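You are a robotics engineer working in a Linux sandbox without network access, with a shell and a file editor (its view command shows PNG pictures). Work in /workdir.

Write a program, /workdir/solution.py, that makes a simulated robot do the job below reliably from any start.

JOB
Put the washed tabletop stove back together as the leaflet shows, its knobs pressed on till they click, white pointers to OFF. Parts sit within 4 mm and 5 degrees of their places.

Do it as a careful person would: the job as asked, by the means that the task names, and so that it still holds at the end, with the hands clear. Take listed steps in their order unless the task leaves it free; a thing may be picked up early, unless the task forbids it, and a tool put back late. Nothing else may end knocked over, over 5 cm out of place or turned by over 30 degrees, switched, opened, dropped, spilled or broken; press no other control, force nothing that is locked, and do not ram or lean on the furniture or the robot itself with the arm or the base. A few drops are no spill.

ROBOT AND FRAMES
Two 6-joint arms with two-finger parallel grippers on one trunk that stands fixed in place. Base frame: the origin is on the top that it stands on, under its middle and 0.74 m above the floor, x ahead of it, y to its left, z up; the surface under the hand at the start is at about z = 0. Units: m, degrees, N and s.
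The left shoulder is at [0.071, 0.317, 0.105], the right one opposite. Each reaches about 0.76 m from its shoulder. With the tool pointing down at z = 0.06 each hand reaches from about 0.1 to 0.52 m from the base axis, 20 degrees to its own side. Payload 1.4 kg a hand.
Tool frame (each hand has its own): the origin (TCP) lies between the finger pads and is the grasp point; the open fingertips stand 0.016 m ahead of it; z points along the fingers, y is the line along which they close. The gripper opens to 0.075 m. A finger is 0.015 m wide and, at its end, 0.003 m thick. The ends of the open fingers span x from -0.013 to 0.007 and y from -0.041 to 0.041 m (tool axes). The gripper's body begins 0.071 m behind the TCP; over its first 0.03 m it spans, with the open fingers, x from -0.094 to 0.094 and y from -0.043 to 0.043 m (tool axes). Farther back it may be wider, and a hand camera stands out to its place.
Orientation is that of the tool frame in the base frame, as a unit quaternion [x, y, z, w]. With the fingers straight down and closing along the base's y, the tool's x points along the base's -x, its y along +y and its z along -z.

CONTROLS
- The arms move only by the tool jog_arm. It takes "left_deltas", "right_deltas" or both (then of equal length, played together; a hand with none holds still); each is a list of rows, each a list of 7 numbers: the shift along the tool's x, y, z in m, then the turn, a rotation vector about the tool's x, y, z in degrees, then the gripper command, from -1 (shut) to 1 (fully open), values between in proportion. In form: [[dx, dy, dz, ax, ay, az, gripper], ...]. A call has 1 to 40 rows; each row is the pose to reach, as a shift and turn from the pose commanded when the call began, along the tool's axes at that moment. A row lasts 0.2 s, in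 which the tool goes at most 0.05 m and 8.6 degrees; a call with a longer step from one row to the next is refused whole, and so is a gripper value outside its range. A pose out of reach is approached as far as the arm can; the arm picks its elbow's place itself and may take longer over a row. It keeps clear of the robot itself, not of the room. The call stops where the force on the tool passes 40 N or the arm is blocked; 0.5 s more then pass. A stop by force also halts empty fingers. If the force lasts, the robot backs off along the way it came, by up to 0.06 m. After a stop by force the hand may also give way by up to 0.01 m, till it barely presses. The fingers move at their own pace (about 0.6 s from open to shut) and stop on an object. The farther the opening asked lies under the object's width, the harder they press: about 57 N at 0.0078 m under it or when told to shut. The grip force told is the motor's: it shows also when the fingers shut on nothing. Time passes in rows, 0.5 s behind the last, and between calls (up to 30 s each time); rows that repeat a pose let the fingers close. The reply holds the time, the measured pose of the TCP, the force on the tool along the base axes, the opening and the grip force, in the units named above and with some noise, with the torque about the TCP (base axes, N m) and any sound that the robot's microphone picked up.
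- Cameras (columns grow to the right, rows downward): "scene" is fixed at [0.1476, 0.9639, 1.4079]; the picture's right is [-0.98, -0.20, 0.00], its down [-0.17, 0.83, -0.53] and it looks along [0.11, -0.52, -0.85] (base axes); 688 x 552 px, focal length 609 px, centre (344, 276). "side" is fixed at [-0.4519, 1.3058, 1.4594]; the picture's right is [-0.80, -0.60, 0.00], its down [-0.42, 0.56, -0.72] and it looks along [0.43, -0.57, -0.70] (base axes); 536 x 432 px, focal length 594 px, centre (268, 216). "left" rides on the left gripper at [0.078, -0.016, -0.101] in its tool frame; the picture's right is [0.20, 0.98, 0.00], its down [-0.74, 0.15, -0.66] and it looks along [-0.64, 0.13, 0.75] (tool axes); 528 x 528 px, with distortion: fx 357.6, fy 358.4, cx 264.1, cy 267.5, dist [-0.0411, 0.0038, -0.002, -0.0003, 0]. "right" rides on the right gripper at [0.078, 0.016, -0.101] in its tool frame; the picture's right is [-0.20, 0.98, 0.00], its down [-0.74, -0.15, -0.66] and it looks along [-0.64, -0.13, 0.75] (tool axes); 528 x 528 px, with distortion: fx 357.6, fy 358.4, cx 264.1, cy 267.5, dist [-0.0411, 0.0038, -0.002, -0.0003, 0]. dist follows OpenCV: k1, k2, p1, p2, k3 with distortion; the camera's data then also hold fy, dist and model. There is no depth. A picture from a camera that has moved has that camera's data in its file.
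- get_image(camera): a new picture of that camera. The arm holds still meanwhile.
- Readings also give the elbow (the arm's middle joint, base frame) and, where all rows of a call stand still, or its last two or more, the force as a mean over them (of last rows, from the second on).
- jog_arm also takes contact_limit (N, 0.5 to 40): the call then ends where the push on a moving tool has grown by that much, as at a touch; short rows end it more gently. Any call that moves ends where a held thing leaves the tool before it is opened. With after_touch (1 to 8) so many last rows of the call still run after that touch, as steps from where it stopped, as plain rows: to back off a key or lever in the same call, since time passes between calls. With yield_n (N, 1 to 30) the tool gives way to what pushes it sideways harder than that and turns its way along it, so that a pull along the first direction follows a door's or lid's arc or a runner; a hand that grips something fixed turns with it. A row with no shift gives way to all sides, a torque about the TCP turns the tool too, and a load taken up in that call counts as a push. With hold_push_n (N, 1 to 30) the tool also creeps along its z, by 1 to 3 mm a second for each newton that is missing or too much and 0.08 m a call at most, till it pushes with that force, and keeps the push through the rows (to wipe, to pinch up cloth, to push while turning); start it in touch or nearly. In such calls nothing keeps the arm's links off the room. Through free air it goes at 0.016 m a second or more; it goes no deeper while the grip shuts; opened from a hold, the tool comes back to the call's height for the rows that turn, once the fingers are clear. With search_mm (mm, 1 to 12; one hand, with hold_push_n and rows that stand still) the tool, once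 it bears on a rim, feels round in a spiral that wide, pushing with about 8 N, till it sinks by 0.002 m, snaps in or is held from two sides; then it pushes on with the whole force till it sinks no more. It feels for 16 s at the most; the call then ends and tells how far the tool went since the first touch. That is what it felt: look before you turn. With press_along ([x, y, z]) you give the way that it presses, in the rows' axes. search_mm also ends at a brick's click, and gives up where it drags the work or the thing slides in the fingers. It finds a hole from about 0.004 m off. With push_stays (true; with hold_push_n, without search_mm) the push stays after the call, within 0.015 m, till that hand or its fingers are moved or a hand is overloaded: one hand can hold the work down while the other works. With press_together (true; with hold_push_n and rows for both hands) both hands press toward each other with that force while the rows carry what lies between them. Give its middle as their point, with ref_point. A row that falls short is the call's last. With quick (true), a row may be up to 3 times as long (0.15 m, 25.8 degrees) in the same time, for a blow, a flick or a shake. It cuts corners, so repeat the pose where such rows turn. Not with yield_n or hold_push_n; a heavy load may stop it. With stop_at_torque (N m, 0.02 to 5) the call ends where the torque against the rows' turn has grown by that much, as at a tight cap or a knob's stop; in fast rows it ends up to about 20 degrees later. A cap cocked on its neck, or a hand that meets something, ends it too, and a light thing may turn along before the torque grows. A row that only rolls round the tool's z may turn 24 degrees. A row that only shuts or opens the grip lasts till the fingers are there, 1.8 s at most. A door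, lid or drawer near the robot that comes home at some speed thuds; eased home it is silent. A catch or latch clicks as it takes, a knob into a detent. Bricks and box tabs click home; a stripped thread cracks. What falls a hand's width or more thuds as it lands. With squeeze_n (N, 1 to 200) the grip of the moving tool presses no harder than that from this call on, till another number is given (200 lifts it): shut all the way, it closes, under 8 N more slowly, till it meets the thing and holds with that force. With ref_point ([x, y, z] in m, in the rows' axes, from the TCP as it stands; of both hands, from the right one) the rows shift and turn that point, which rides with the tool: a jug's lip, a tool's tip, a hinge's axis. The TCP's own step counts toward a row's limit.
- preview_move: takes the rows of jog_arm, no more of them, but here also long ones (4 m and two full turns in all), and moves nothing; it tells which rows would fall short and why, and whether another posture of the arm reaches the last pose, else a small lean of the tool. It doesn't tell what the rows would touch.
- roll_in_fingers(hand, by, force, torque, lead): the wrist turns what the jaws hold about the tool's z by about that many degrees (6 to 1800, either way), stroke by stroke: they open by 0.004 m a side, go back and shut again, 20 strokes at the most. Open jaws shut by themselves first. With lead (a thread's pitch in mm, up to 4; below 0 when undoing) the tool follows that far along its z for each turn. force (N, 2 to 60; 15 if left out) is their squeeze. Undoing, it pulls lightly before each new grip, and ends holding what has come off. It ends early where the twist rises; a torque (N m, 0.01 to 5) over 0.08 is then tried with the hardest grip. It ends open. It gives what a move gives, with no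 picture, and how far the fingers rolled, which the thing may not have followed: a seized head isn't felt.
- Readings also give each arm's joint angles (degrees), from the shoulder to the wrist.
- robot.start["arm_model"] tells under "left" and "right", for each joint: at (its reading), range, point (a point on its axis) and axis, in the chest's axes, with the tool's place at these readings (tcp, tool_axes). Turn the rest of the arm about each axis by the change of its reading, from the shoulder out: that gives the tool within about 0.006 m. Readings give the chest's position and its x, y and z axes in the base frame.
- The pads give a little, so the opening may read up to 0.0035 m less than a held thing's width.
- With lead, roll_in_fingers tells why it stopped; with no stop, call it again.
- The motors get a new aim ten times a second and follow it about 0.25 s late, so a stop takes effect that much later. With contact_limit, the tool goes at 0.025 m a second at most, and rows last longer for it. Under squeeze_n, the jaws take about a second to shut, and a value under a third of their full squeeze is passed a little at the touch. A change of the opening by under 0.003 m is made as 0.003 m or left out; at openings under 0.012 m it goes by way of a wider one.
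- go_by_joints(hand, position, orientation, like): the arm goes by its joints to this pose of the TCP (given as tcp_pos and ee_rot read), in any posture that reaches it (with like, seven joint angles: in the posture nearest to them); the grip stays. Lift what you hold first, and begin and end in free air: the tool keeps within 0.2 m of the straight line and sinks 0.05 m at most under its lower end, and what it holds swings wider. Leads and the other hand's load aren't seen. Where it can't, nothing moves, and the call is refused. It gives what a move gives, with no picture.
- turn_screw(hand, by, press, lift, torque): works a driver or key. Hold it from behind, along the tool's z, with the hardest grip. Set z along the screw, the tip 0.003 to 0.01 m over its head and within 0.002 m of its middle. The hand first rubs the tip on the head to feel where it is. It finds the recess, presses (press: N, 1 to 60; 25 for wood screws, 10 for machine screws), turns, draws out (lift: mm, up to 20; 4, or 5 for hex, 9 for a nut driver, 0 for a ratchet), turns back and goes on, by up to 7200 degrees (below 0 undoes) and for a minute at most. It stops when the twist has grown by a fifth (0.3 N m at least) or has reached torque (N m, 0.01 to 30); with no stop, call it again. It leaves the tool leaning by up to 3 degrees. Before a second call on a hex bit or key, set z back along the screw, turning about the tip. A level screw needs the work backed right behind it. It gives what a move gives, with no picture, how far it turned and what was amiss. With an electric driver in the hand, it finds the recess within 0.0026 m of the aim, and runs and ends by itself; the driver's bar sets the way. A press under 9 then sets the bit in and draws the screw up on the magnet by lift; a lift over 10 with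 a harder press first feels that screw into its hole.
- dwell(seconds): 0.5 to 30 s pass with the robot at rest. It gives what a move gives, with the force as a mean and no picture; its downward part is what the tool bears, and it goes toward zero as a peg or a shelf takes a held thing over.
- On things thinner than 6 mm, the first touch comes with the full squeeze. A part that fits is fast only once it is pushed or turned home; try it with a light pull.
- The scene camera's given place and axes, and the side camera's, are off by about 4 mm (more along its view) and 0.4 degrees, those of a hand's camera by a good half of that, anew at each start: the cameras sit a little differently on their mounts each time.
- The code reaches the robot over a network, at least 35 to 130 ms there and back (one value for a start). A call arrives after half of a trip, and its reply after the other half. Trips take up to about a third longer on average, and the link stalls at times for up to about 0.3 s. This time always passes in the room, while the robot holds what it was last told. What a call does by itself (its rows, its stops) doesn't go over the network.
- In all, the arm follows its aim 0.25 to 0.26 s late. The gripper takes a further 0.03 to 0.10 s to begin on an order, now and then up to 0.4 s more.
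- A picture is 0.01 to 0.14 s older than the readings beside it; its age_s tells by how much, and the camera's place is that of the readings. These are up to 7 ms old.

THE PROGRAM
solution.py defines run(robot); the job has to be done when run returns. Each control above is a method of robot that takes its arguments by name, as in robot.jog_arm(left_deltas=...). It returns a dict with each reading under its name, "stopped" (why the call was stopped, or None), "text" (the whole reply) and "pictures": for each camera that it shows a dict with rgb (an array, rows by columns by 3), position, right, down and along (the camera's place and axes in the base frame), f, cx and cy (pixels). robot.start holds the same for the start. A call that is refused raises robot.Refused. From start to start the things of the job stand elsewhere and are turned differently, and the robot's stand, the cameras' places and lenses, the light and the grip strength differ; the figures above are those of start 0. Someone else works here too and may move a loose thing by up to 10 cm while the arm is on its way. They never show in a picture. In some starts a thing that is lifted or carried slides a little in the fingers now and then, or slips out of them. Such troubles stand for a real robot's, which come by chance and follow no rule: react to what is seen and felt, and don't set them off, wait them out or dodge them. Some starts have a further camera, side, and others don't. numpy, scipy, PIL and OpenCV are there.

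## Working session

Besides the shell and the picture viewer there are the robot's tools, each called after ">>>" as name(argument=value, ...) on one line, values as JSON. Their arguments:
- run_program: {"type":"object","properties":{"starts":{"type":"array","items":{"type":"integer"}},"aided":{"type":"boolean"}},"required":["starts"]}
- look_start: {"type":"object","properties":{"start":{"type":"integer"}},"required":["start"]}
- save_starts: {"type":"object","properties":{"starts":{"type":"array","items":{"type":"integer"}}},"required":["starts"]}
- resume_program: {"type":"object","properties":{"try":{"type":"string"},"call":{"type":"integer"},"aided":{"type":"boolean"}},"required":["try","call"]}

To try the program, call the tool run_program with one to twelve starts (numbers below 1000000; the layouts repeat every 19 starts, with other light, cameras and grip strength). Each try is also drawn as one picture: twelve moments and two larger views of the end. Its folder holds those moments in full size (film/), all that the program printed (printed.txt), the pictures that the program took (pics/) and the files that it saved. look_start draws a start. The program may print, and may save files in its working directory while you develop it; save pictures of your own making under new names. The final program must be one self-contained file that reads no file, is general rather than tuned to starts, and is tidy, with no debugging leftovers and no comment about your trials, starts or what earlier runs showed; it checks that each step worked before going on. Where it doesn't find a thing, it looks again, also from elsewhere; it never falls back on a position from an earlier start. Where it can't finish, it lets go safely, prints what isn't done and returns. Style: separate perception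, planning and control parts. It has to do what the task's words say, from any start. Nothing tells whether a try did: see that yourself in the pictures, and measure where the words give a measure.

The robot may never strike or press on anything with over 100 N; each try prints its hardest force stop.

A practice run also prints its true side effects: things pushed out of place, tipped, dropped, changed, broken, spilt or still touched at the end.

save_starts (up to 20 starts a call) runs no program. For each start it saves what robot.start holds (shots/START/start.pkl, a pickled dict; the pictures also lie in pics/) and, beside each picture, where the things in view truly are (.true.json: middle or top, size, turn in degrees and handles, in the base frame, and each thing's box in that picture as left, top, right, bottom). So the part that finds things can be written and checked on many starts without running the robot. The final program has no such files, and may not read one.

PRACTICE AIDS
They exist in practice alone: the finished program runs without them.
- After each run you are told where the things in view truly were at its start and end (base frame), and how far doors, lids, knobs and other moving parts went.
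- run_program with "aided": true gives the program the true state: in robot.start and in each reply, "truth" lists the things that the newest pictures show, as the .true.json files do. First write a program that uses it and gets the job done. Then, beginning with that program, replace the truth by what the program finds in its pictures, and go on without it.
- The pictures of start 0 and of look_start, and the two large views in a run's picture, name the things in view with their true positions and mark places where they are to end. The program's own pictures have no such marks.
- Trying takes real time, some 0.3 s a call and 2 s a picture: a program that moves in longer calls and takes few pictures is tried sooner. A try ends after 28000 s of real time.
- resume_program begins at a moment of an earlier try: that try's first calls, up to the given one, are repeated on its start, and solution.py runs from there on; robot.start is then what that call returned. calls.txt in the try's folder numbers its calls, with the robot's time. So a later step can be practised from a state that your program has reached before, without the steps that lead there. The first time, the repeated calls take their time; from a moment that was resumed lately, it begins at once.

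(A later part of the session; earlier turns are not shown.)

View /workdir/v/a.png

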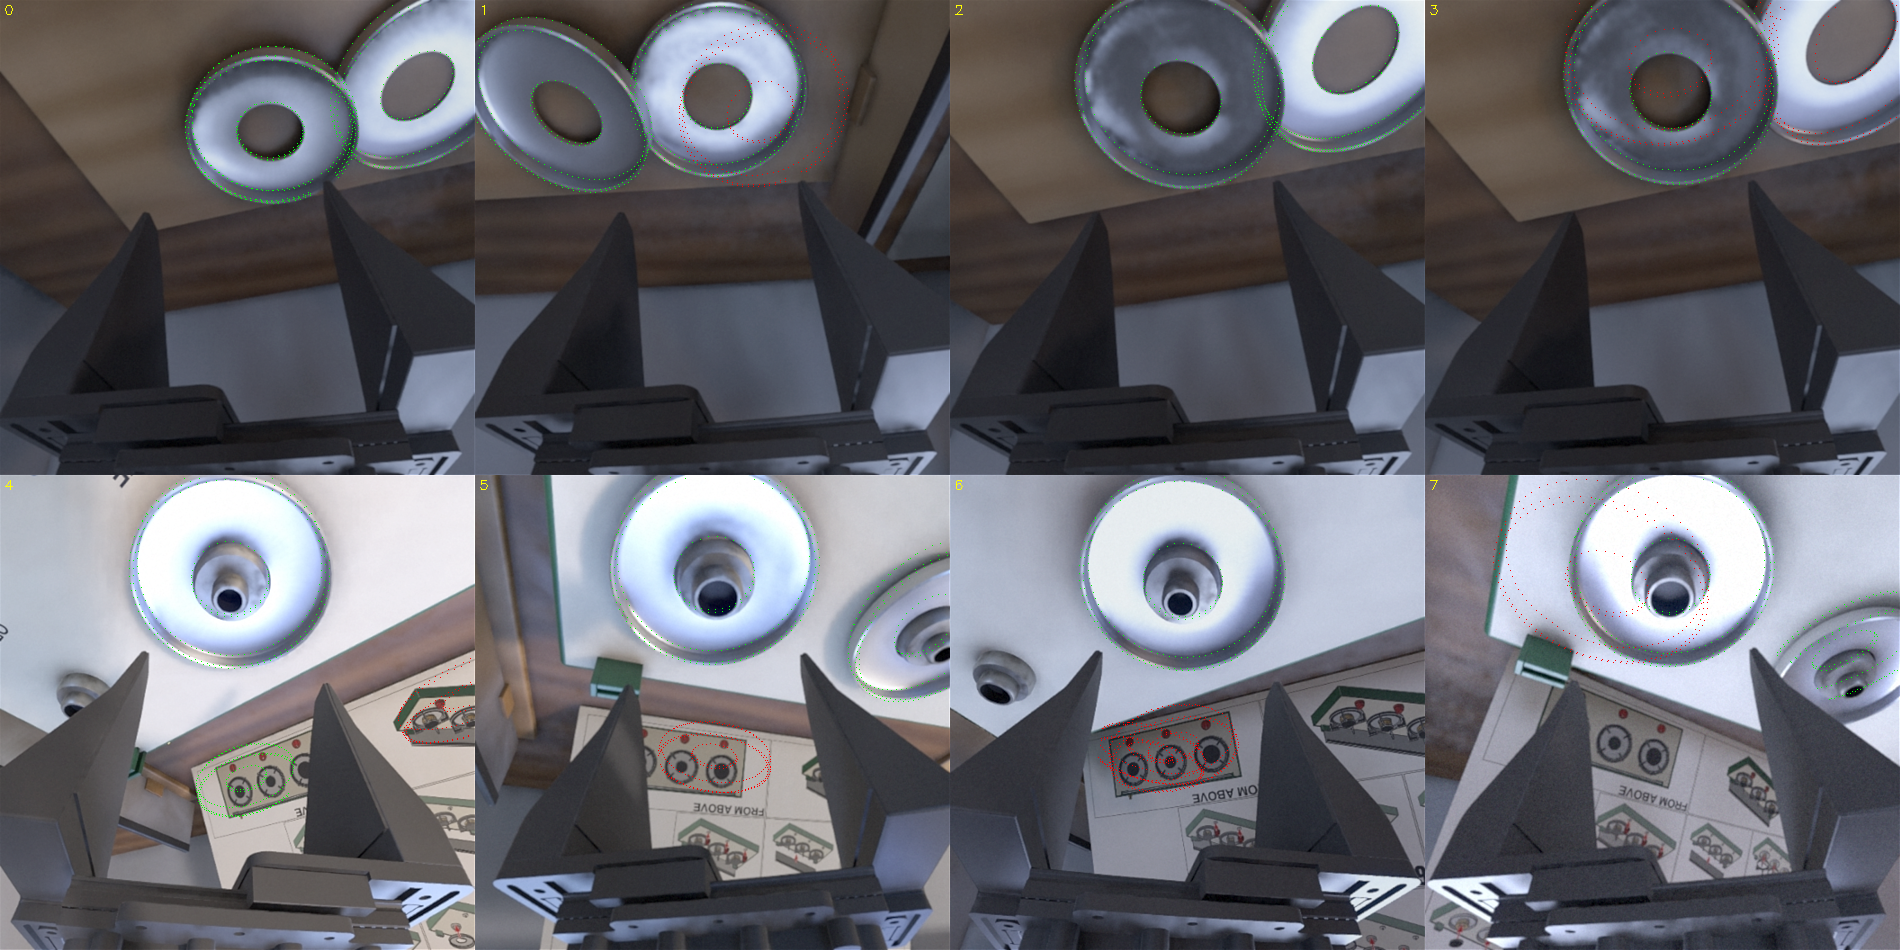

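```bash
cd /workdir; wc -l src/*; cat src/h_task.py
```

```text
   185 src/a_base.py
   248 src/b_models.py
   402 src/c_vision.py
   362 src/d_parts.py
   166 src/e_motion.py
   206 src/f_grasps.py
   155 src/g_control.py
   245 src/h_task.py
   315 src/i_job.py
  2284 total


# ======================================================================
# Task
# ======================================================================
class Workshop:
    """The robot together with what it knows of the table: moving about, and looking."""

    def __init__(self, robot):
        self.robot = robot
        self.arms = {name: Arm(robot, name) for name in SIDE}
        self.samples = robot.start["pictures"]
        mounts = {name: inv(read_pose(robot.start, name)) @ camera_pose(self.samples[name]) for name in SIDE}
        self.calibration = Calibration(mounts, guess_stove(self.fixed_view(self.samples["scene"])))
        self.things = []
        self.floor = 0.095
        self.parked = set()
        self.unseen = {}
        self.tried = []

    @property
    def stove(self):
        return self.calibration.stove

    @staticmethod
    def fixed_view(picture):
        return View(picture, Lens(picture), camera_pose(picture))

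    def model(self, arm):
        return self.calibration.arms[arm.name]

    def tool(self, arm):
        return self.model(arm).tool(arm.q)

    def other(self, arm):
        return self.arms["left" if arm.name == "right" else "right"]

    def lens(self, arm):
        return Lens(self.samples[arm.name], self.model(arm).mount, arm.width)

    def bodies(self, without=None):
        return fixtures(self.stove) + self.covers(without)

    def covers(self, without=None):
        return [(thing.kind.shape, thing.frame) for thing in self.things if thing is not without]

    def space(self, arm, without=None, alone=False):
        """The room that an arm has; if it is to be alone, with the other arm taken as parked."""
        other = self.other(arm)
        q = parking(self.space(other)) if alone and other.name not in self.parked else other.q
        return Space(self.model(arm), self.bodies(without), arm_points(other.side, q), self.floor, self.tried)

    def nearest_arm(self, point):
        return min(self.arms.values(), key=lambda arm: norm(point - arm_base(arm.side)))

    def beneath(self, frame):
        """Where a part would lie if it fell straight down."""
        return upright(frame, PLATE_HEIGHT if self.on_stove(frame[:3, 3]) else 0.007)

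    # ------------------------------------------------------------------ moving
    def park(self, arm):
        if arm.name not in self.parked:
            self.drive(arm, parking(self.space(arm)))
            self.parked.add(arm.name)

    def move(self, arm, goal, load=None, without=None):
        """Take an arm through free air to a posture, the other arm out of its way first."""
        self.park(self.other(arm))
        self.drive(arm, goal, load, without)

    def drive(self, arm, goal, load=None, without=None):
        self.parked.discard(arm.name)
        if not arm.aim_known:
            arm.rezero()
        path, _ = self.space(arm, without).route(arm.q, goal, arm.width, load)
        if path is None:
            raise Setback("no way was found for the %s arm" % arm.name)
        arm.travel(path, 1.0 if load is None else 0.6)

    def postures(self, arm, tools):
        path = self.model(arm).joints(tools)
        if joint_room(path).min() < -DEG:
            raise Setback("a move is out of the %s arm's reach" % arm.name)
        return path

    def line(self, arm, tool, heights):
        """Postures with the tool at these heights above a pose."""
        return self.postures(arm, pose(pos=np.outer(heights, UP)) @ tool)

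    # ------------------------------------------------------------------ looking
    def picture(self, arm, doubt=None, fewest=4):
        """A view from the hand's camera; with a doubt, it also sights the stove and calibrates."""
        picture = self.robot.get_image(camera=arm.name)["pictures"][arm.name]
        read_camera = camera_pose(picture)
        view = View(picture, self.lens(arm), self.model(arm).camera(arm.q, read_camera))
        if doubt:
            if arm.width > FULL_OPENING - 0.0005:
                self.calibration.add_fingertips(arm.name, view)
            seen, information, words = sight_stove(view, self.stove, doubt, self.covers())
            if words >= fewest:
                stove_in_camera = inv(view.frame) @ seen
                self.calibration.add(arm.name, arm.q, read_camera, stove_in_camera, information)
                view.frame = self.stove @ inv(stove_in_camera)
        return view

    def calibrate(self, arm, count=8):
        """Look at the stove's lettering from postures as unlike each other as can be."""
        used = []
        for _ in range(2 * count):
            sightings = len(self.calibration.sightings[arm.name])
            if sightings >= count:
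                break
            model, words = self.model(arm), apply(self.stove, [place for _, place in LETTERING])
            targets = apply(self.stove, [[STEM_X + 0.02, k * BURNER_PITCH / 2, 0] for k in range(-2, 3)])
            q = np.vstack([viewpoints(model, target, [0.2, 0.25, 0.3]) for target in targets])
            seen = coverage(model, self.lens(arm), q, words, 25, 0.4).sum(1)
            weights = [1, 1, 1, 1, 1, 0.4]
            novelty = np.min([norm((q - old) * weights) for old in used], 0) if used else 0.2 * seen
            posture = first_clear(self.space(arm, alone=True), q,
                                  np.where(seen >= 5, -novelty - 0.03 * seen, np.inf), arm.width)
            if posture is None:
                break
            used.append(posture)
            self.move(arm, posture)
            self.picture(arm, 0.02 if sightings < 2 else 0.008 if sightings < 5 else 0.005, 5 if sightings < 2 else 4)
        return len(self.calibration.sightings[arm.name]) >= 3

    def table_points(self, arm):
        """Places beside the stove that the arm can reach."""
        x, y = (grid.ravel() for grid in np.meshgrid(np.arange(-0.27, 0.31, 0.03), np.arange(0.25, 0.68, 0.03)))
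        points = np.c_[x + self.stove[0, 3], y * arm.side + self.stove[1, 3], 0 * x + BOARD_HEIGHT]
        reach = norm((points - arm_base(arm.side))[:, :2])
        return points[(reach > 0.07) & (reach < 0.69)]

    def sweep(self, arm, points, worth, most):
        """Views that between them show the points; each view lowers the worth of what it shows."""
        q = overviews(self.model(arm))
        shown = coverage(self.model(arm), self.lens(arm), q, points, 35, 0.45)
        for _ in range(most):
            gain = shown @ worth
            posture = first_clear(self.space(arm, alone=True), q, np.where(gain > 0, -gain, np.inf), arm.width)
            if posture is None:
                return
            chosen = norm(q - posture).argmin()
            worth[shown[chosen]] *= 0.15
            shown[chosen] = False
            self.move(arm, posture)
            yield self.picture(arm)

    def take_stock(self, view, families=FAMILIES, level=0.007):
        """Bring the list of loose parts up to date with a view."""
        screens = [(CASING, self.stove)] + [(t.kind.shape, t.frame) for t in self.things
                                            if t.kind is GUARD or t.seat is not None]
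        found = [thing for thing in find_parts(view, families, level, screens) if self.has_room(thing)]
        for old in list(self.things):
            loose = old.seat is None and old.kind.family in families and abs(old.frame[2, 3] - level) < 0.025
            if loose and not any(overlap(old, new) for new in found) and self.is_gone(view, old):
                self.things.remove(old)
        for new in found:
            if any(old.seat is not None and old.kind.family == new.kind.family and overlap(old, new)
                   for old in self.things):
                continue
            rivals = [old for old in self.things if old.seat is None and overlap(old, new)]
            if all(old.doubtful or merit(new) > merit(old) - 0.08 for old in rivals):
                self.things = [old for old in self.things if old not in rivals[1:]]
                if rivals:
                    vars(rivals[0]).update(vars(new))
                else:
                    self.things.append(new)

    def has_room(self, thing):
        """Whether a part could really be there, clear of stove, leaflet, walls and robot."""
        return all(shape.distance(apply(inv(frame), [thing.middle]))[0] > 0.4 * min(thing.kind.radius, 0.02)
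                   for shape, frame in fixtures(self.stove))

    def is_gone(self, view, thing):
        covers, ray = self.bodies(thing), thing.middle - view.eye
        if norm(ray) > 0.33 or -unit(ray)[2] < 0.6 or share_in_view(view, thing.kind, thing.frame, covers) < 0.85:
            return False
        again = track(view, thing.kind, thing.frame, [0.005] * 3 + [0.05] * 3, covers, 8)
        return again.score < 0.55 or not has_hue(view, thing.kind, again.frame)

    def lacking(self, kinds):
        return [kind for kind in kinds if sum(thing.kind is kind for thing in self.things) < len(kind.seats)]

    def survey(self, kinds, views_per_arm):
        """Look over the table on both sides until parts of all the kinds are known."""
        for arm in sorted(self.arms.values(), key=lambda arm: arm.name in self.parked):
            points, views = self.table_points(arm), []
            worth = self.unseen.setdefault(arm.name, np.ones(len(points)))
            worth = self.unseen[arm.name] = np.resize(worth, len(points)) / worth.max()
            for view in self.sweep(arm, points, worth, views_per_arm):
                self.take_stock(view)
                views.append(view)
                if not self.lacking(kinds) or (worth > 0.1).mean() < 0.03:
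                    break
            guard = find_guard(views, BOARD_HEIGHT) if self.lacking([GUARD]) else None
            if guard is not None:
                self.things.append(Thing(GUARD, guard))
            if not self.lacking(kinds):
                return

    def look_at(self, arm, target, avoid=(), alone=True):
        """A close, steep view of a point, from elsewhere than the eyes to avoid.

        If the arm isn't alone, the other one stays where it is.
        """
        model = self.model(arm)
        q = viewpoints(model, target, [0.18, 0.21, 0.24, 0.28, 0.33])
        eyes = (model.tool(q) @ model.mount)[:, :3, 3]
        costs = (4 * norm(target - eyes) + abs(np.arccos(unit(eyes - target)[:, 2]) - 0.45) + 0.2 * abs(q[:, 5])
                 + sum(np.clip(1 - norm(eyes - eye) / 0.1, 0, 1) for eye in avoid))
        posture = first_clear(self.space(arm, alone=alone), q, costs, FULL_OPENING, 0.015)
        if posture is None:
            raise Setback("the %s arm can't get a look at a place" % arm.name)
        arm.open_wide()
        (self.move if alone else self.drive)(arm, posture)
        return self.picture(arm, 0.001 if target[2] > PLATE_HEIGHT and self.on_stove(target) else None)

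    def locate(self, thing, arm):
        """Look closely where a part is believed to be; it is struck off the list if it isn't there."""
        if thing.kind is GUARD:
            views = [self.look_at(arm, apply(thing.frame, [0, y, GUARD.height])) for y in (-0.2, 0.2)]
            seen = track_guard(views, thing.frame, [0.004, 0.005, 0.002, 0.005, 0.03, 0.02], self.bodies(thing), 0.08)
            print("   guard", seen.frame[:3, 3] * 1e3, seen.score)
            thing.frame, thing.doubtful = seen.frame, seen.score < 0.45
        else:
            thing.doubtful = True
            view = self.look_at(arm, thing.middle)
            self.take_stock(view)
            if self.on_stove(thing.middle):
                self.take_stock(view, [thing.kind.family], PLATE_HEIGHT)
        if thing.doubtful and thing in self.things:
            self.things.remove(thing)

    def search(self, kind):
        """Look for a missing part, on the stove and round it."""
        self.survey([kind], 6)

    def on_stove(self, point):
        return (abs(apply(inv(self.stove), point))[:2] < [PLATE_DEPTH / 2 + 0.005, PLATE_WIDTH / 2 + 0.005]).all()


def merit(thing):
    return thing.score - max(thing.range - 0.25, 0) + 3 * thing.kind.radius
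```

```bash
cd /workdir; cat src/i_job.py; cat build.sh tail4.py dev.py ed.py
```

```text
@dataclasses.dataclass
class Load:
    """A part in a hand."""
    thing: Thing
    hold: np.ndarray        # its pose in the tool frame
    width: float
    origin: np.ndarray      # where it was taken from


class Handler:
    """Picks parts up and sets them down with one arm, checking each move by sight and feel."""

    def __init__(self, shop, arm):
        self.shop, self.arm = shop, arm

    def rise(self, kind):
        self.arm.follow(self.shop.line(self.arm, self.shop.tool(self.arm), np.linspace(0, hover_height(kind), 8)))

    def let_go(self, kind, width):
        self.arm.grip(open_for(width))
        self.rise(kind)

    def hover_over(self, thing, plan):
        """Go over a part and fit the planned grip to a picture from there; returns how far that moved it."""
        shop, arm, kind = self.shop, self.arm, thing.kind
        arm.open_wide()
        shop.move(arm, shop.postures(arm, shift(z=hover_height(kind)) @ plan.tool))
        spread = [0.005, 0.001, 0.003, 0.003, 0.03, 0.02] if kind is GUARD else [0.005] * 3 + [0.04] * 3
        seen = track(shop.picture(arm), kind, thing.frame, spread, shop.bodies(thing), 12)
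        print("   under", round(seen.score, 2), show(inv(thing.frame) @ seen.frame))
        if seen.score < 0.5:
            thing.doubtful = True
            raise Setback("the %s isn't under the hand" % kind.name)
        frame, moved = settled(seen, thing.frame), norm(seen.middle - thing.middle)
        plan.tool, thing.frame = frame @ inv(thing.frame) @ plan.tool, frame
        return moved

    def pick(self, thing, plan):
        shop, arm, kind = self.shop, self.arm, thing.kind
        tip = apply(inv(thing.frame) @ plan.tool, finger_points(plan.width, 1))[:, 2].min()
        heights, gate = descent(hover_height(kind), kind.height - tip + 0.005, 0)
        arm.grip(open_for(plan.width))
        rows = arm.rehearse(shop.line(arm, plan.tool, heights), gate, 0.0015)
        thing.doubtful = True
        trouble = arm.run(np.vstack([rows, rows[-1]]))
        short = (inv(plan.tool) @ shop.tool(arm))[:3, 3]
        print("   reach", short * 1e3)
        if trouble or norm(short) > 0.006:
            self.rise(kind)
            raise Setback("the fingers didn't get down to the %s" % kind.name)
        arm.grip(0)
        if not arm.holds(plan.width):
            self.let_go(kind, plan.width)
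            raise Setback("the fingers missed the %s (%.4f)" % (kind.name, arm.width))
        hold = centred(inv(shop.tool(arm)) @ thing.frame, plan.hold)
        return Load(thing, hold, plan.width, thing.frame)

    def see_hold(self, load):
        """Take a picture, and measure in it how the part lies in the fingers."""
        arm, thing = self.arm, load.thing
        if not arm.holds(load.width):
            raise Setback("the %s has slipped out" % thing.kind.name)
        view, tool = self.shop.picture(arm), self.shop.tool(arm)
        seen = track_held(view, thing.kind, tool, load.hold)
        print("   hold", round(seen.score, 2), show(inv(tool @ load.hold) @ seen.frame))
        if seen.score < 0.4:
            raise Setback("the %s can't be made out in the hand" % thing.kind.name)
        thing.frame, load.hold = seen.frame, inv(tool) @ seen.frame
        return view

    def carry(self, load, targets, costs=0.0):
        """Take the load over that one of the targets which suits the hand best, and return it."""
        shop, arm, kind = self.shop, self.arm, load.thing.kind
        costs = costs + tool_costs(shop.space(arm, load.thing, alone=True), targets @ inv(load.hold),
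                                   open_for(load.width), hover_height(kind), 0)
        if not np.isfinite(costs.min()):
            raise Setback("the %s can't be set down as it is held" % kind.name)
        target = targets[costs.argmin()]
        hover = shop.postures(arm, shift(z=hover_height(kind)) @ target @ inv(load.hold))
        shop.move(arm, hover, apply(load.hold, outline(kind)), load.thing)
        return target

    def lower(self, load, target, lead):
        """Bring the load straight down until it rests."""
        heights, gate = descent(hover_height(load.thing.kind), lead + 0.005, -0.003)
        rows = self.arm.rehearse(self.shop.line(self.arm, target @ inv(load.hold), heights), gate, 0.0006)
        self.arm.must(self.arm.run(np.vstack([rows, rows[-1]])))

    def height_over(self, load, target):
        print("   down", show(inv(target) @ self.shop.tool(self.arm) @ load.hold))
        return (self.shop.tool(self.arm) @ load.hold - target)[2, 3]

    def set_down(self, load, place, look=True):
        """Put the load on a free place; returns the pose in which it should come to rest."""
        target = self.carry(load, *tipped(load.thing.kind, place, load.hold))
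        if look:
            self.see_hold(load)
        self.lower(load, target, 0.002)
        self.let_go(load.thing.kind, load.width)
        return place

    def put(self, load, place, final=False):
        """Bring the load to its seat or to a stop; returns the pose in which it should rest."""
        guided = final or (load.thing.kind.is_wide and self.shop.on_stove(place[:3, 3]))
        return self.insert(load, place) if guided else self.set_down(load, place)

    def insert(self, load, seat):
        """Bring the load home on a seat and let go; returns the seat as the hand's camera has it."""
        kind = load.thing.kind
        for attempt in range(4):
            target = self.carry(load, alike(kind, seat))
            view = self.see_hold(load)
            if kind.guide:
                seen = sight_seat(view, kind, target, self.shop.bodies())
                print("   seat", None if seen is None else (seen - target)[:3, 3] * 1e3)
                target = target if seen is None else seen
            if self.thread(load, target, view) if kind is GUARD else self.slip_on(load, target, attempt):
                self.let_go(kind, load.width)
                return target
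            self.rise(kind)
        raise Setback("the %s doesn't go home" % kind.name)

    def slip_on(self, load, target, attempt):
        """Lower a round part over its guide, feeling for it if it catches; knobs are pressed till they click."""
        arm, kind = self.arm, load.thing.kind
        arm.clicked = False
        self.lower(load, target, kind.lead)
        down = -self.shop.tool(arm)[2, :3]
        if self.height_over(load, target) > kind.lead / 2:
            arm.feel_round(down, 0.003 + 0.001 * attempt)
        if self.height_over(load, target) > kind.lead / 2:
            return False
        for force in (22, 30) if kind is KNOB else ():
            if not arm.clicked:
                arm.press(down, force)
        return arm.clicked or kind is not KNOB

    def thread(self, load, target, view):
        """Work the guard into its clips, after the other hand has had a look at its end."""
        shop, arm, helper, thing = self.shop, self.arm, self.shop.other(self.arm), load.thing
        views = [view, shop.look_at(helper, apply(shop.stove, [CLIP_X - 0.02, 0.17 * helper.side, 0.04]), alone=False)]
        seen = track_guard(views, thing.frame, [0.002, 0.005, 0.004, 0.05, 0.01, 0.01], shop.bodies(thing), 0.05)
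        print("   both", round(seen.score, 2), show(inv(thing.frame) @ seen.frame))
        if seen.score < 0.45:
            return False
        thing.frame, load.hold = seen.frame, inv(shop.tool(arm)) @ seen.frame
        poses, gate = threading(target, helper.side)
        path = shop.postures(arm, poses @ inv(load.hold))
        arm.must(arm.run(arm.rehearse(path[:gate + 4], gate, 0.0007)[:gate + 2]))
        arm.follow(path[gate:])
        return self.height_over(load, target) < 0.005

    def unload(self, load, stops):
        """After a setback, get the hand empty: a part that is still held goes to a stop or back."""
        arm, thing = self.arm, load.thing
        ways = [functools.partial(self.put, load, stop) for stop in stops[:1]]
        ways += [functools.partial(self.set_down, load, load.origin, look) for look in (True, False)]
        for way in ways + [functools.partial(self.touch_down, load)]:
            if arm.holds(load.width, 0.02):
                try:
                    thing.frame = way()
                    return
                except Setback as setback:
                    print("Setback:", setback)
        thing.frame = self.shop.beneath(self.shop.tool(arm) @ load.hold)
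        arm.grip(open_for(load.width))

    def touch_down(self, load):
        """Lower the load where it is until it meets something, and let go."""
        shop, arm = self.shop, self.arm
        frame = shop.tool(arm) @ load.hold
        drop = apply(frame, outline(load.thing.kind))[:, 2].min() - shop.beneath(frame)[2, 3]
        arm.run(shop.line(arm, shop.tool(arm), np.linspace(0, -drop, 12)), contact_limit=10)
        frame = shop.tool(arm) @ load.hold
        self.let_go(load.thing.kind, load.width)
        return frame


class Assembly:
    """Puts the parts on the stove, step by step as the leaflet shows."""
    PATIENCE = 9    # transfers that may be begun for one seat

    def __init__(self, robot):
        self.shop = Workshop(robot)
        self.hands = {name: Handler(self.shop, arm) for name, arm in self.shop.arms.items()}

    def prepare(self):
        shop = self.shop
        for arm in sorted(shop.arms.values(), key=lambda arm: abs(shop.tool(arm)[1, 3])):
            shop.park(arm)
        for arm in shop.arms.values():
            if not shop.calibrate(arm):
                raise Setback("the %s camera doesn't find the stove" % arm.name)
        shop.survey(KINDS, 8)
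        shop.floor = 0.06

    def build(self, steps=STEPS):
        for kinds in steps:
            for kind, seat in self.far_to_near(kinds):
                self.fill(kind, seat)

    def open_seats(self, kinds):
        taken = [(thing.kind, thing.seat) for thing in self.shop.things]
        return [(kind, k) for kind in kinds for k in range(len(kind.seats)) if (kind, k) not in taken]

    def loose(self, kind):
        return [thing for thing in self.shop.things if thing.kind is kind and thing.seat is None]

    def far_to_near(self, kinds):
        """The open seats, farthest from where the parts lie first, so that the nearer ones can serve as stops."""
        supply = np.mean([thing.middle for kind in kinds for thing in self.loose(kind)] or [np.zeros(3)], 0)
        return sorted(self.open_seats(kinds), key=lambda seat: -norm(
            (self.shop.stove @ seat[0].seats[seat[1]])[:3, 3] - supply))

    def stops(self, thing, seat):
        """Where a part may be set down on its way."""
        kind = thing.kind
        if kind.is_wide:
            places = [kind.seats[k] for _, k in self.open_seats([kind]) if k != seat]
        else:
            places = [pose(rot_z(yaw * DEG), (-0.066, y * BURNER_PITCH, 0)) for y in (-0.5, 0.5)
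                      for yaw in range(0, 360, 45 if kind is KNOB else 360) if kind is not GUARD]
        places = [self.shop.stove @ place for place in places]
        return [place for place in places if not any(
            other.seat is None and overlap(other, Thing(kind, place)) for other in self.shop.things)]

    def plan(self, thing, seat, arms=tuple(SIDE)):
        spaces = {name: self.shop.space(arm, thing, alone=True) for name, arm in self.shop.arms.items()}
        return plan_transfer(spaces, thing, self.shop.stove @ thing.kind.seats[seat], self.stops(thing, seat), arms)

    def fill(self, kind, seat):
        """Get a part onto a seat, looking again and starting over after each setback."""
        for _ in range(self.PATIENCE):
            try:
                self.transfer(kind, seat)
            except Setback as setback:
                print("Setback:", setback)
            if (kind, seat) not in self.open_seats([kind]):
                return
        raise Setback("no %s could be put on" % kind.name)

    def choose(self, kind, seat):
        """The part to move next and the hand for it; what lies on the stove goes first."""
        shop = self.shop
        for thing in self.loose(kind):
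            if thing.doubtful:
                shop.locate(thing, shop.nearest_arm(thing.middle))
        if len(self.loose(kind)) < len(self.open_seats([kind])):
            shop.search(kind)
        things = [thing for thing in self.loose(kind) if shop.on_stove(thing.middle)] or self.loose(kind)
        plans = [(plan.cost, plan.arm, thing) for thing in things for plan in [self.plan(thing, seat)] if plan]
        if not plans:
            for thing in things:
                thing.doubtful = True
            raise Setback("no %s is within reach" % kind.name)
        _, name, thing = min(plans, key=lambda option: option[0])
        return thing, self.hands[name]

    def line_up(self, hand, thing, seat):
        """Hover over a part until a picture from there confirms the grip that is planned."""
        for _ in range(4):
            plan = self.plan(thing, seat, [hand.arm.name])
            if plan is None:
                raise Setback("the %s can't be gripped" % thing.kind.name)
            self.shop.tried.append(plan.tool)
            if hand.hover_over(thing, plan) < 0.008:
                return plan
        raise Setback("the %s doesn't hold still in the pictures" % thing.kind.name)

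    def transfer(self, kind, seat):
        """Move one part one leg of its way to a seat."""
        shop = self.shop
        thing, hand = self.choose(kind, seat)
        if not shop.on_stove(thing.middle):
            shop.locate(thing, hand.arm)
        if thing not in self.loose(kind):
            raise Setback("the %s isn't where it was" % kind.name)
        plan = self.line_up(hand, thing, seat)
        print(" >", kind.name, seat, plan.arm, "final" if plan.final else "stop", "cost %.1f" % plan.cost, "lean %.0f" % (np.arccos(min(1, -plan.tool[2, 2])) / DEG))
        load = hand.pick(thing, plan)
        shop.tried.pop()
        try:
            hand.rise(kind)
            hand.see_hold(load)
            thing.frame = hand.put(load, plan.target, plan.final)
        except Setback:
            shop.tried.append(shop.tool(hand.arm))
            hand.unload(load, self.stops(thing, seat))
            raise
        self.check(hand.arm, thing, seat if plan.final else None)

    def check(self, arm, thing, seat):
        """See whether a part rests where it was put; if that is its seat, it counts as done."""
        shop, kind = self.shop, thing.kind
        arm.open_wide()
        if kind is GUARD:
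            ends = [apply(shop.stove, [CLIP_X - 0.02, 0.17 * looker.side, 0.04]) for looker in shop.arms.values()]
            views = [shop.look_at(shop.nearest_arm(end), end) for end in ends]
            seen = track_guard(views, thing.frame, [0.005, 0.003, 0.005, 0.04, 0.05, 0.03], shop.bodies(thing))
            home = track_guard(views, thing.frame, [0.001, 0.002, 0.001, 0.003, 0.02, 0.004], shop.bodies(thing))
            seen = home if home.score > seen.score - 0.06 else seen
        else:
            seen = track(shop.picture(arm), kind, thing.frame, [0.003] * 3 + [0.1] * 3, shop.bodies(thing), 8)
        print("   rests", round(seen.score, 2), show(inv(thing.frame) @ seen.frame))
        if not rests_at(seen, thing.frame):
            raise Setback("the %s doesn't rest as it should" % kind.name)
        thing.doubtful, thing.seat = False, seat
        if seat is not None:
            thing.frame = shop.stove @ kind.seats[seat]


def show(f):
    return (to_vector(f) * ([1e3] * 3 + [1 / DEG] * 3)).round(1)
#!/bin/bash
# build.sh [tail files]: solution.py from src, with optional dev tails
cd /workdir; cat src/[a-z]_*.py "$@" > solution.py; python3 -m py_compile solution.py && wc -l solution.py
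def run(robot):
    robot=_Log(robot); t0=_tm.process_time(); job=Assembly(robot); w=job.shop; np.set_printoptions(precision=1,suppress=True,linewidth=150)
    out=open('dev.txt','w'); real=print
    def pr(*a):
        real('%3d'%robot.n,*a,file=out,flush=True)
        if not str(a[0]).startswith(' '): real(robot.n,*a)
    globals()['print']=pr
    _instrument(robot,job)
    try:
        job.prepare(); print(' lacking',[k.name for k in w.lacking(KINDS)],len(w.things))
        job.build()
    except Exception: print(_tb.format_exc(limit=-2))
    print('cpu',round(_tm.process_time()-t0),'clock',robot.clock)


# ---------------------------------------------------------------- dev logging
import pickle as _pk, time as _tm, sys as _sys, traceback as _tb
class _Log:
    def __init__(s, r):
        s.r = r; s.start = r.start; s.Refused = r.Refused; s.f = open('log.pk', 'wb'); s.n = 0; s.truth = r.start.get('truth'); s.put('start', {}, r.start); s.clock = 0
    def put(s, name, kw, rep):
        d = dict(rep); d['pictures'] = {k: {**p, 'rgb': cv2.imencode('.png', p['rgb'])[1]} for k, p in rep.get('pictures', {}).items()}
        _pk.dump((name, kw, d), s.f); s.f.flush()
    def note(s, name, **kw): _pk.dump(('note', name, kw), s.f); s.f.flush()
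    def __getattr__(s, name):
        def call(**kw):
            try: rep = getattr(s.r, name)(**kw)
            except s.r.Refused as e: print('REFUSED', name, str(e)[:200]); _pk.dump(('refused', kw, str(e)), s.f); raise
            s.n += 1; s.put(name, kw, rep); s.truth = rep.get('truth', s.truth); s.clock = rep.get('clock', s.clock)
            if rep.get('stopped'): print('  STOP', s.n, rep['stopped'])
            return rep
        return call
def _instrument(robot,job):
    w=job.shop; g=globals(); pic=w.picture; trk=g['track']; reh=Arm.rehearse; run_=Arm.run
    def picture(arm,*a,**k):
        v=pic(arm,*a,**k); v.n=robot.n; robot.note('view',frame=v.frame,arm=arm.name,width=arm.width,mount=w.model(arm).mount,tool=w.tool(arm),stove=w.stove,n=robot.n,tag=_sys._getframe(1).f_code.co_name,things=[(t.kind.name,t.frame,t.seat) for t in w.things]); return v
    def track(view,kind,frame,*a,**k):
        r=trk(view,kind,frame,*a,**k); robot.note('track',n=view.n,kind=kind.name,prior=frame,frame=r.frame,score=r.score,tag=_sys._getframe(1).f_code.co_name); return r
    def run(s,rows,**k):
        r=run_(s,rows,**k); robot.note('run',n=robot.n,arm=s.name,last=np.array(rows)[-1],q=s.q,tag=_sys._getframe(1).f_code.co_name); return r
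    def rehearse(s,path,gate,tol,*a):
        robot.note('rehearse',n=robot.n,arm=s.name,path=path,gate=gate,tol=tol); return reh(s,path,gate,tol,*a)
    w.picture=picture; g['track']=track; Arm.rehearse=rehearse; Arm.run=run
def sub(f,a,b,n=1):
    f=[x for x in __import__('glob').glob('/workdir/src/%s_*.py'%f)][0] if len(f)==1 else f
    s=open(f).read(); assert s.count(a)>=1,(f,a); open(f,'w').write(s.replace(a,b) if n==0 else s.replace(a,b,n))
def cut(f,a,b,new):
    f=[x for x in __import__('glob').glob('/workdir/src/%s_*.py'%f)][0] if len(f)==1 else f
    s=open(f).read(); i=s.index(a); j=s.index(b,i+1) if b else len(s); open(f,'w').write(s[:i]+new+s[j:])
```

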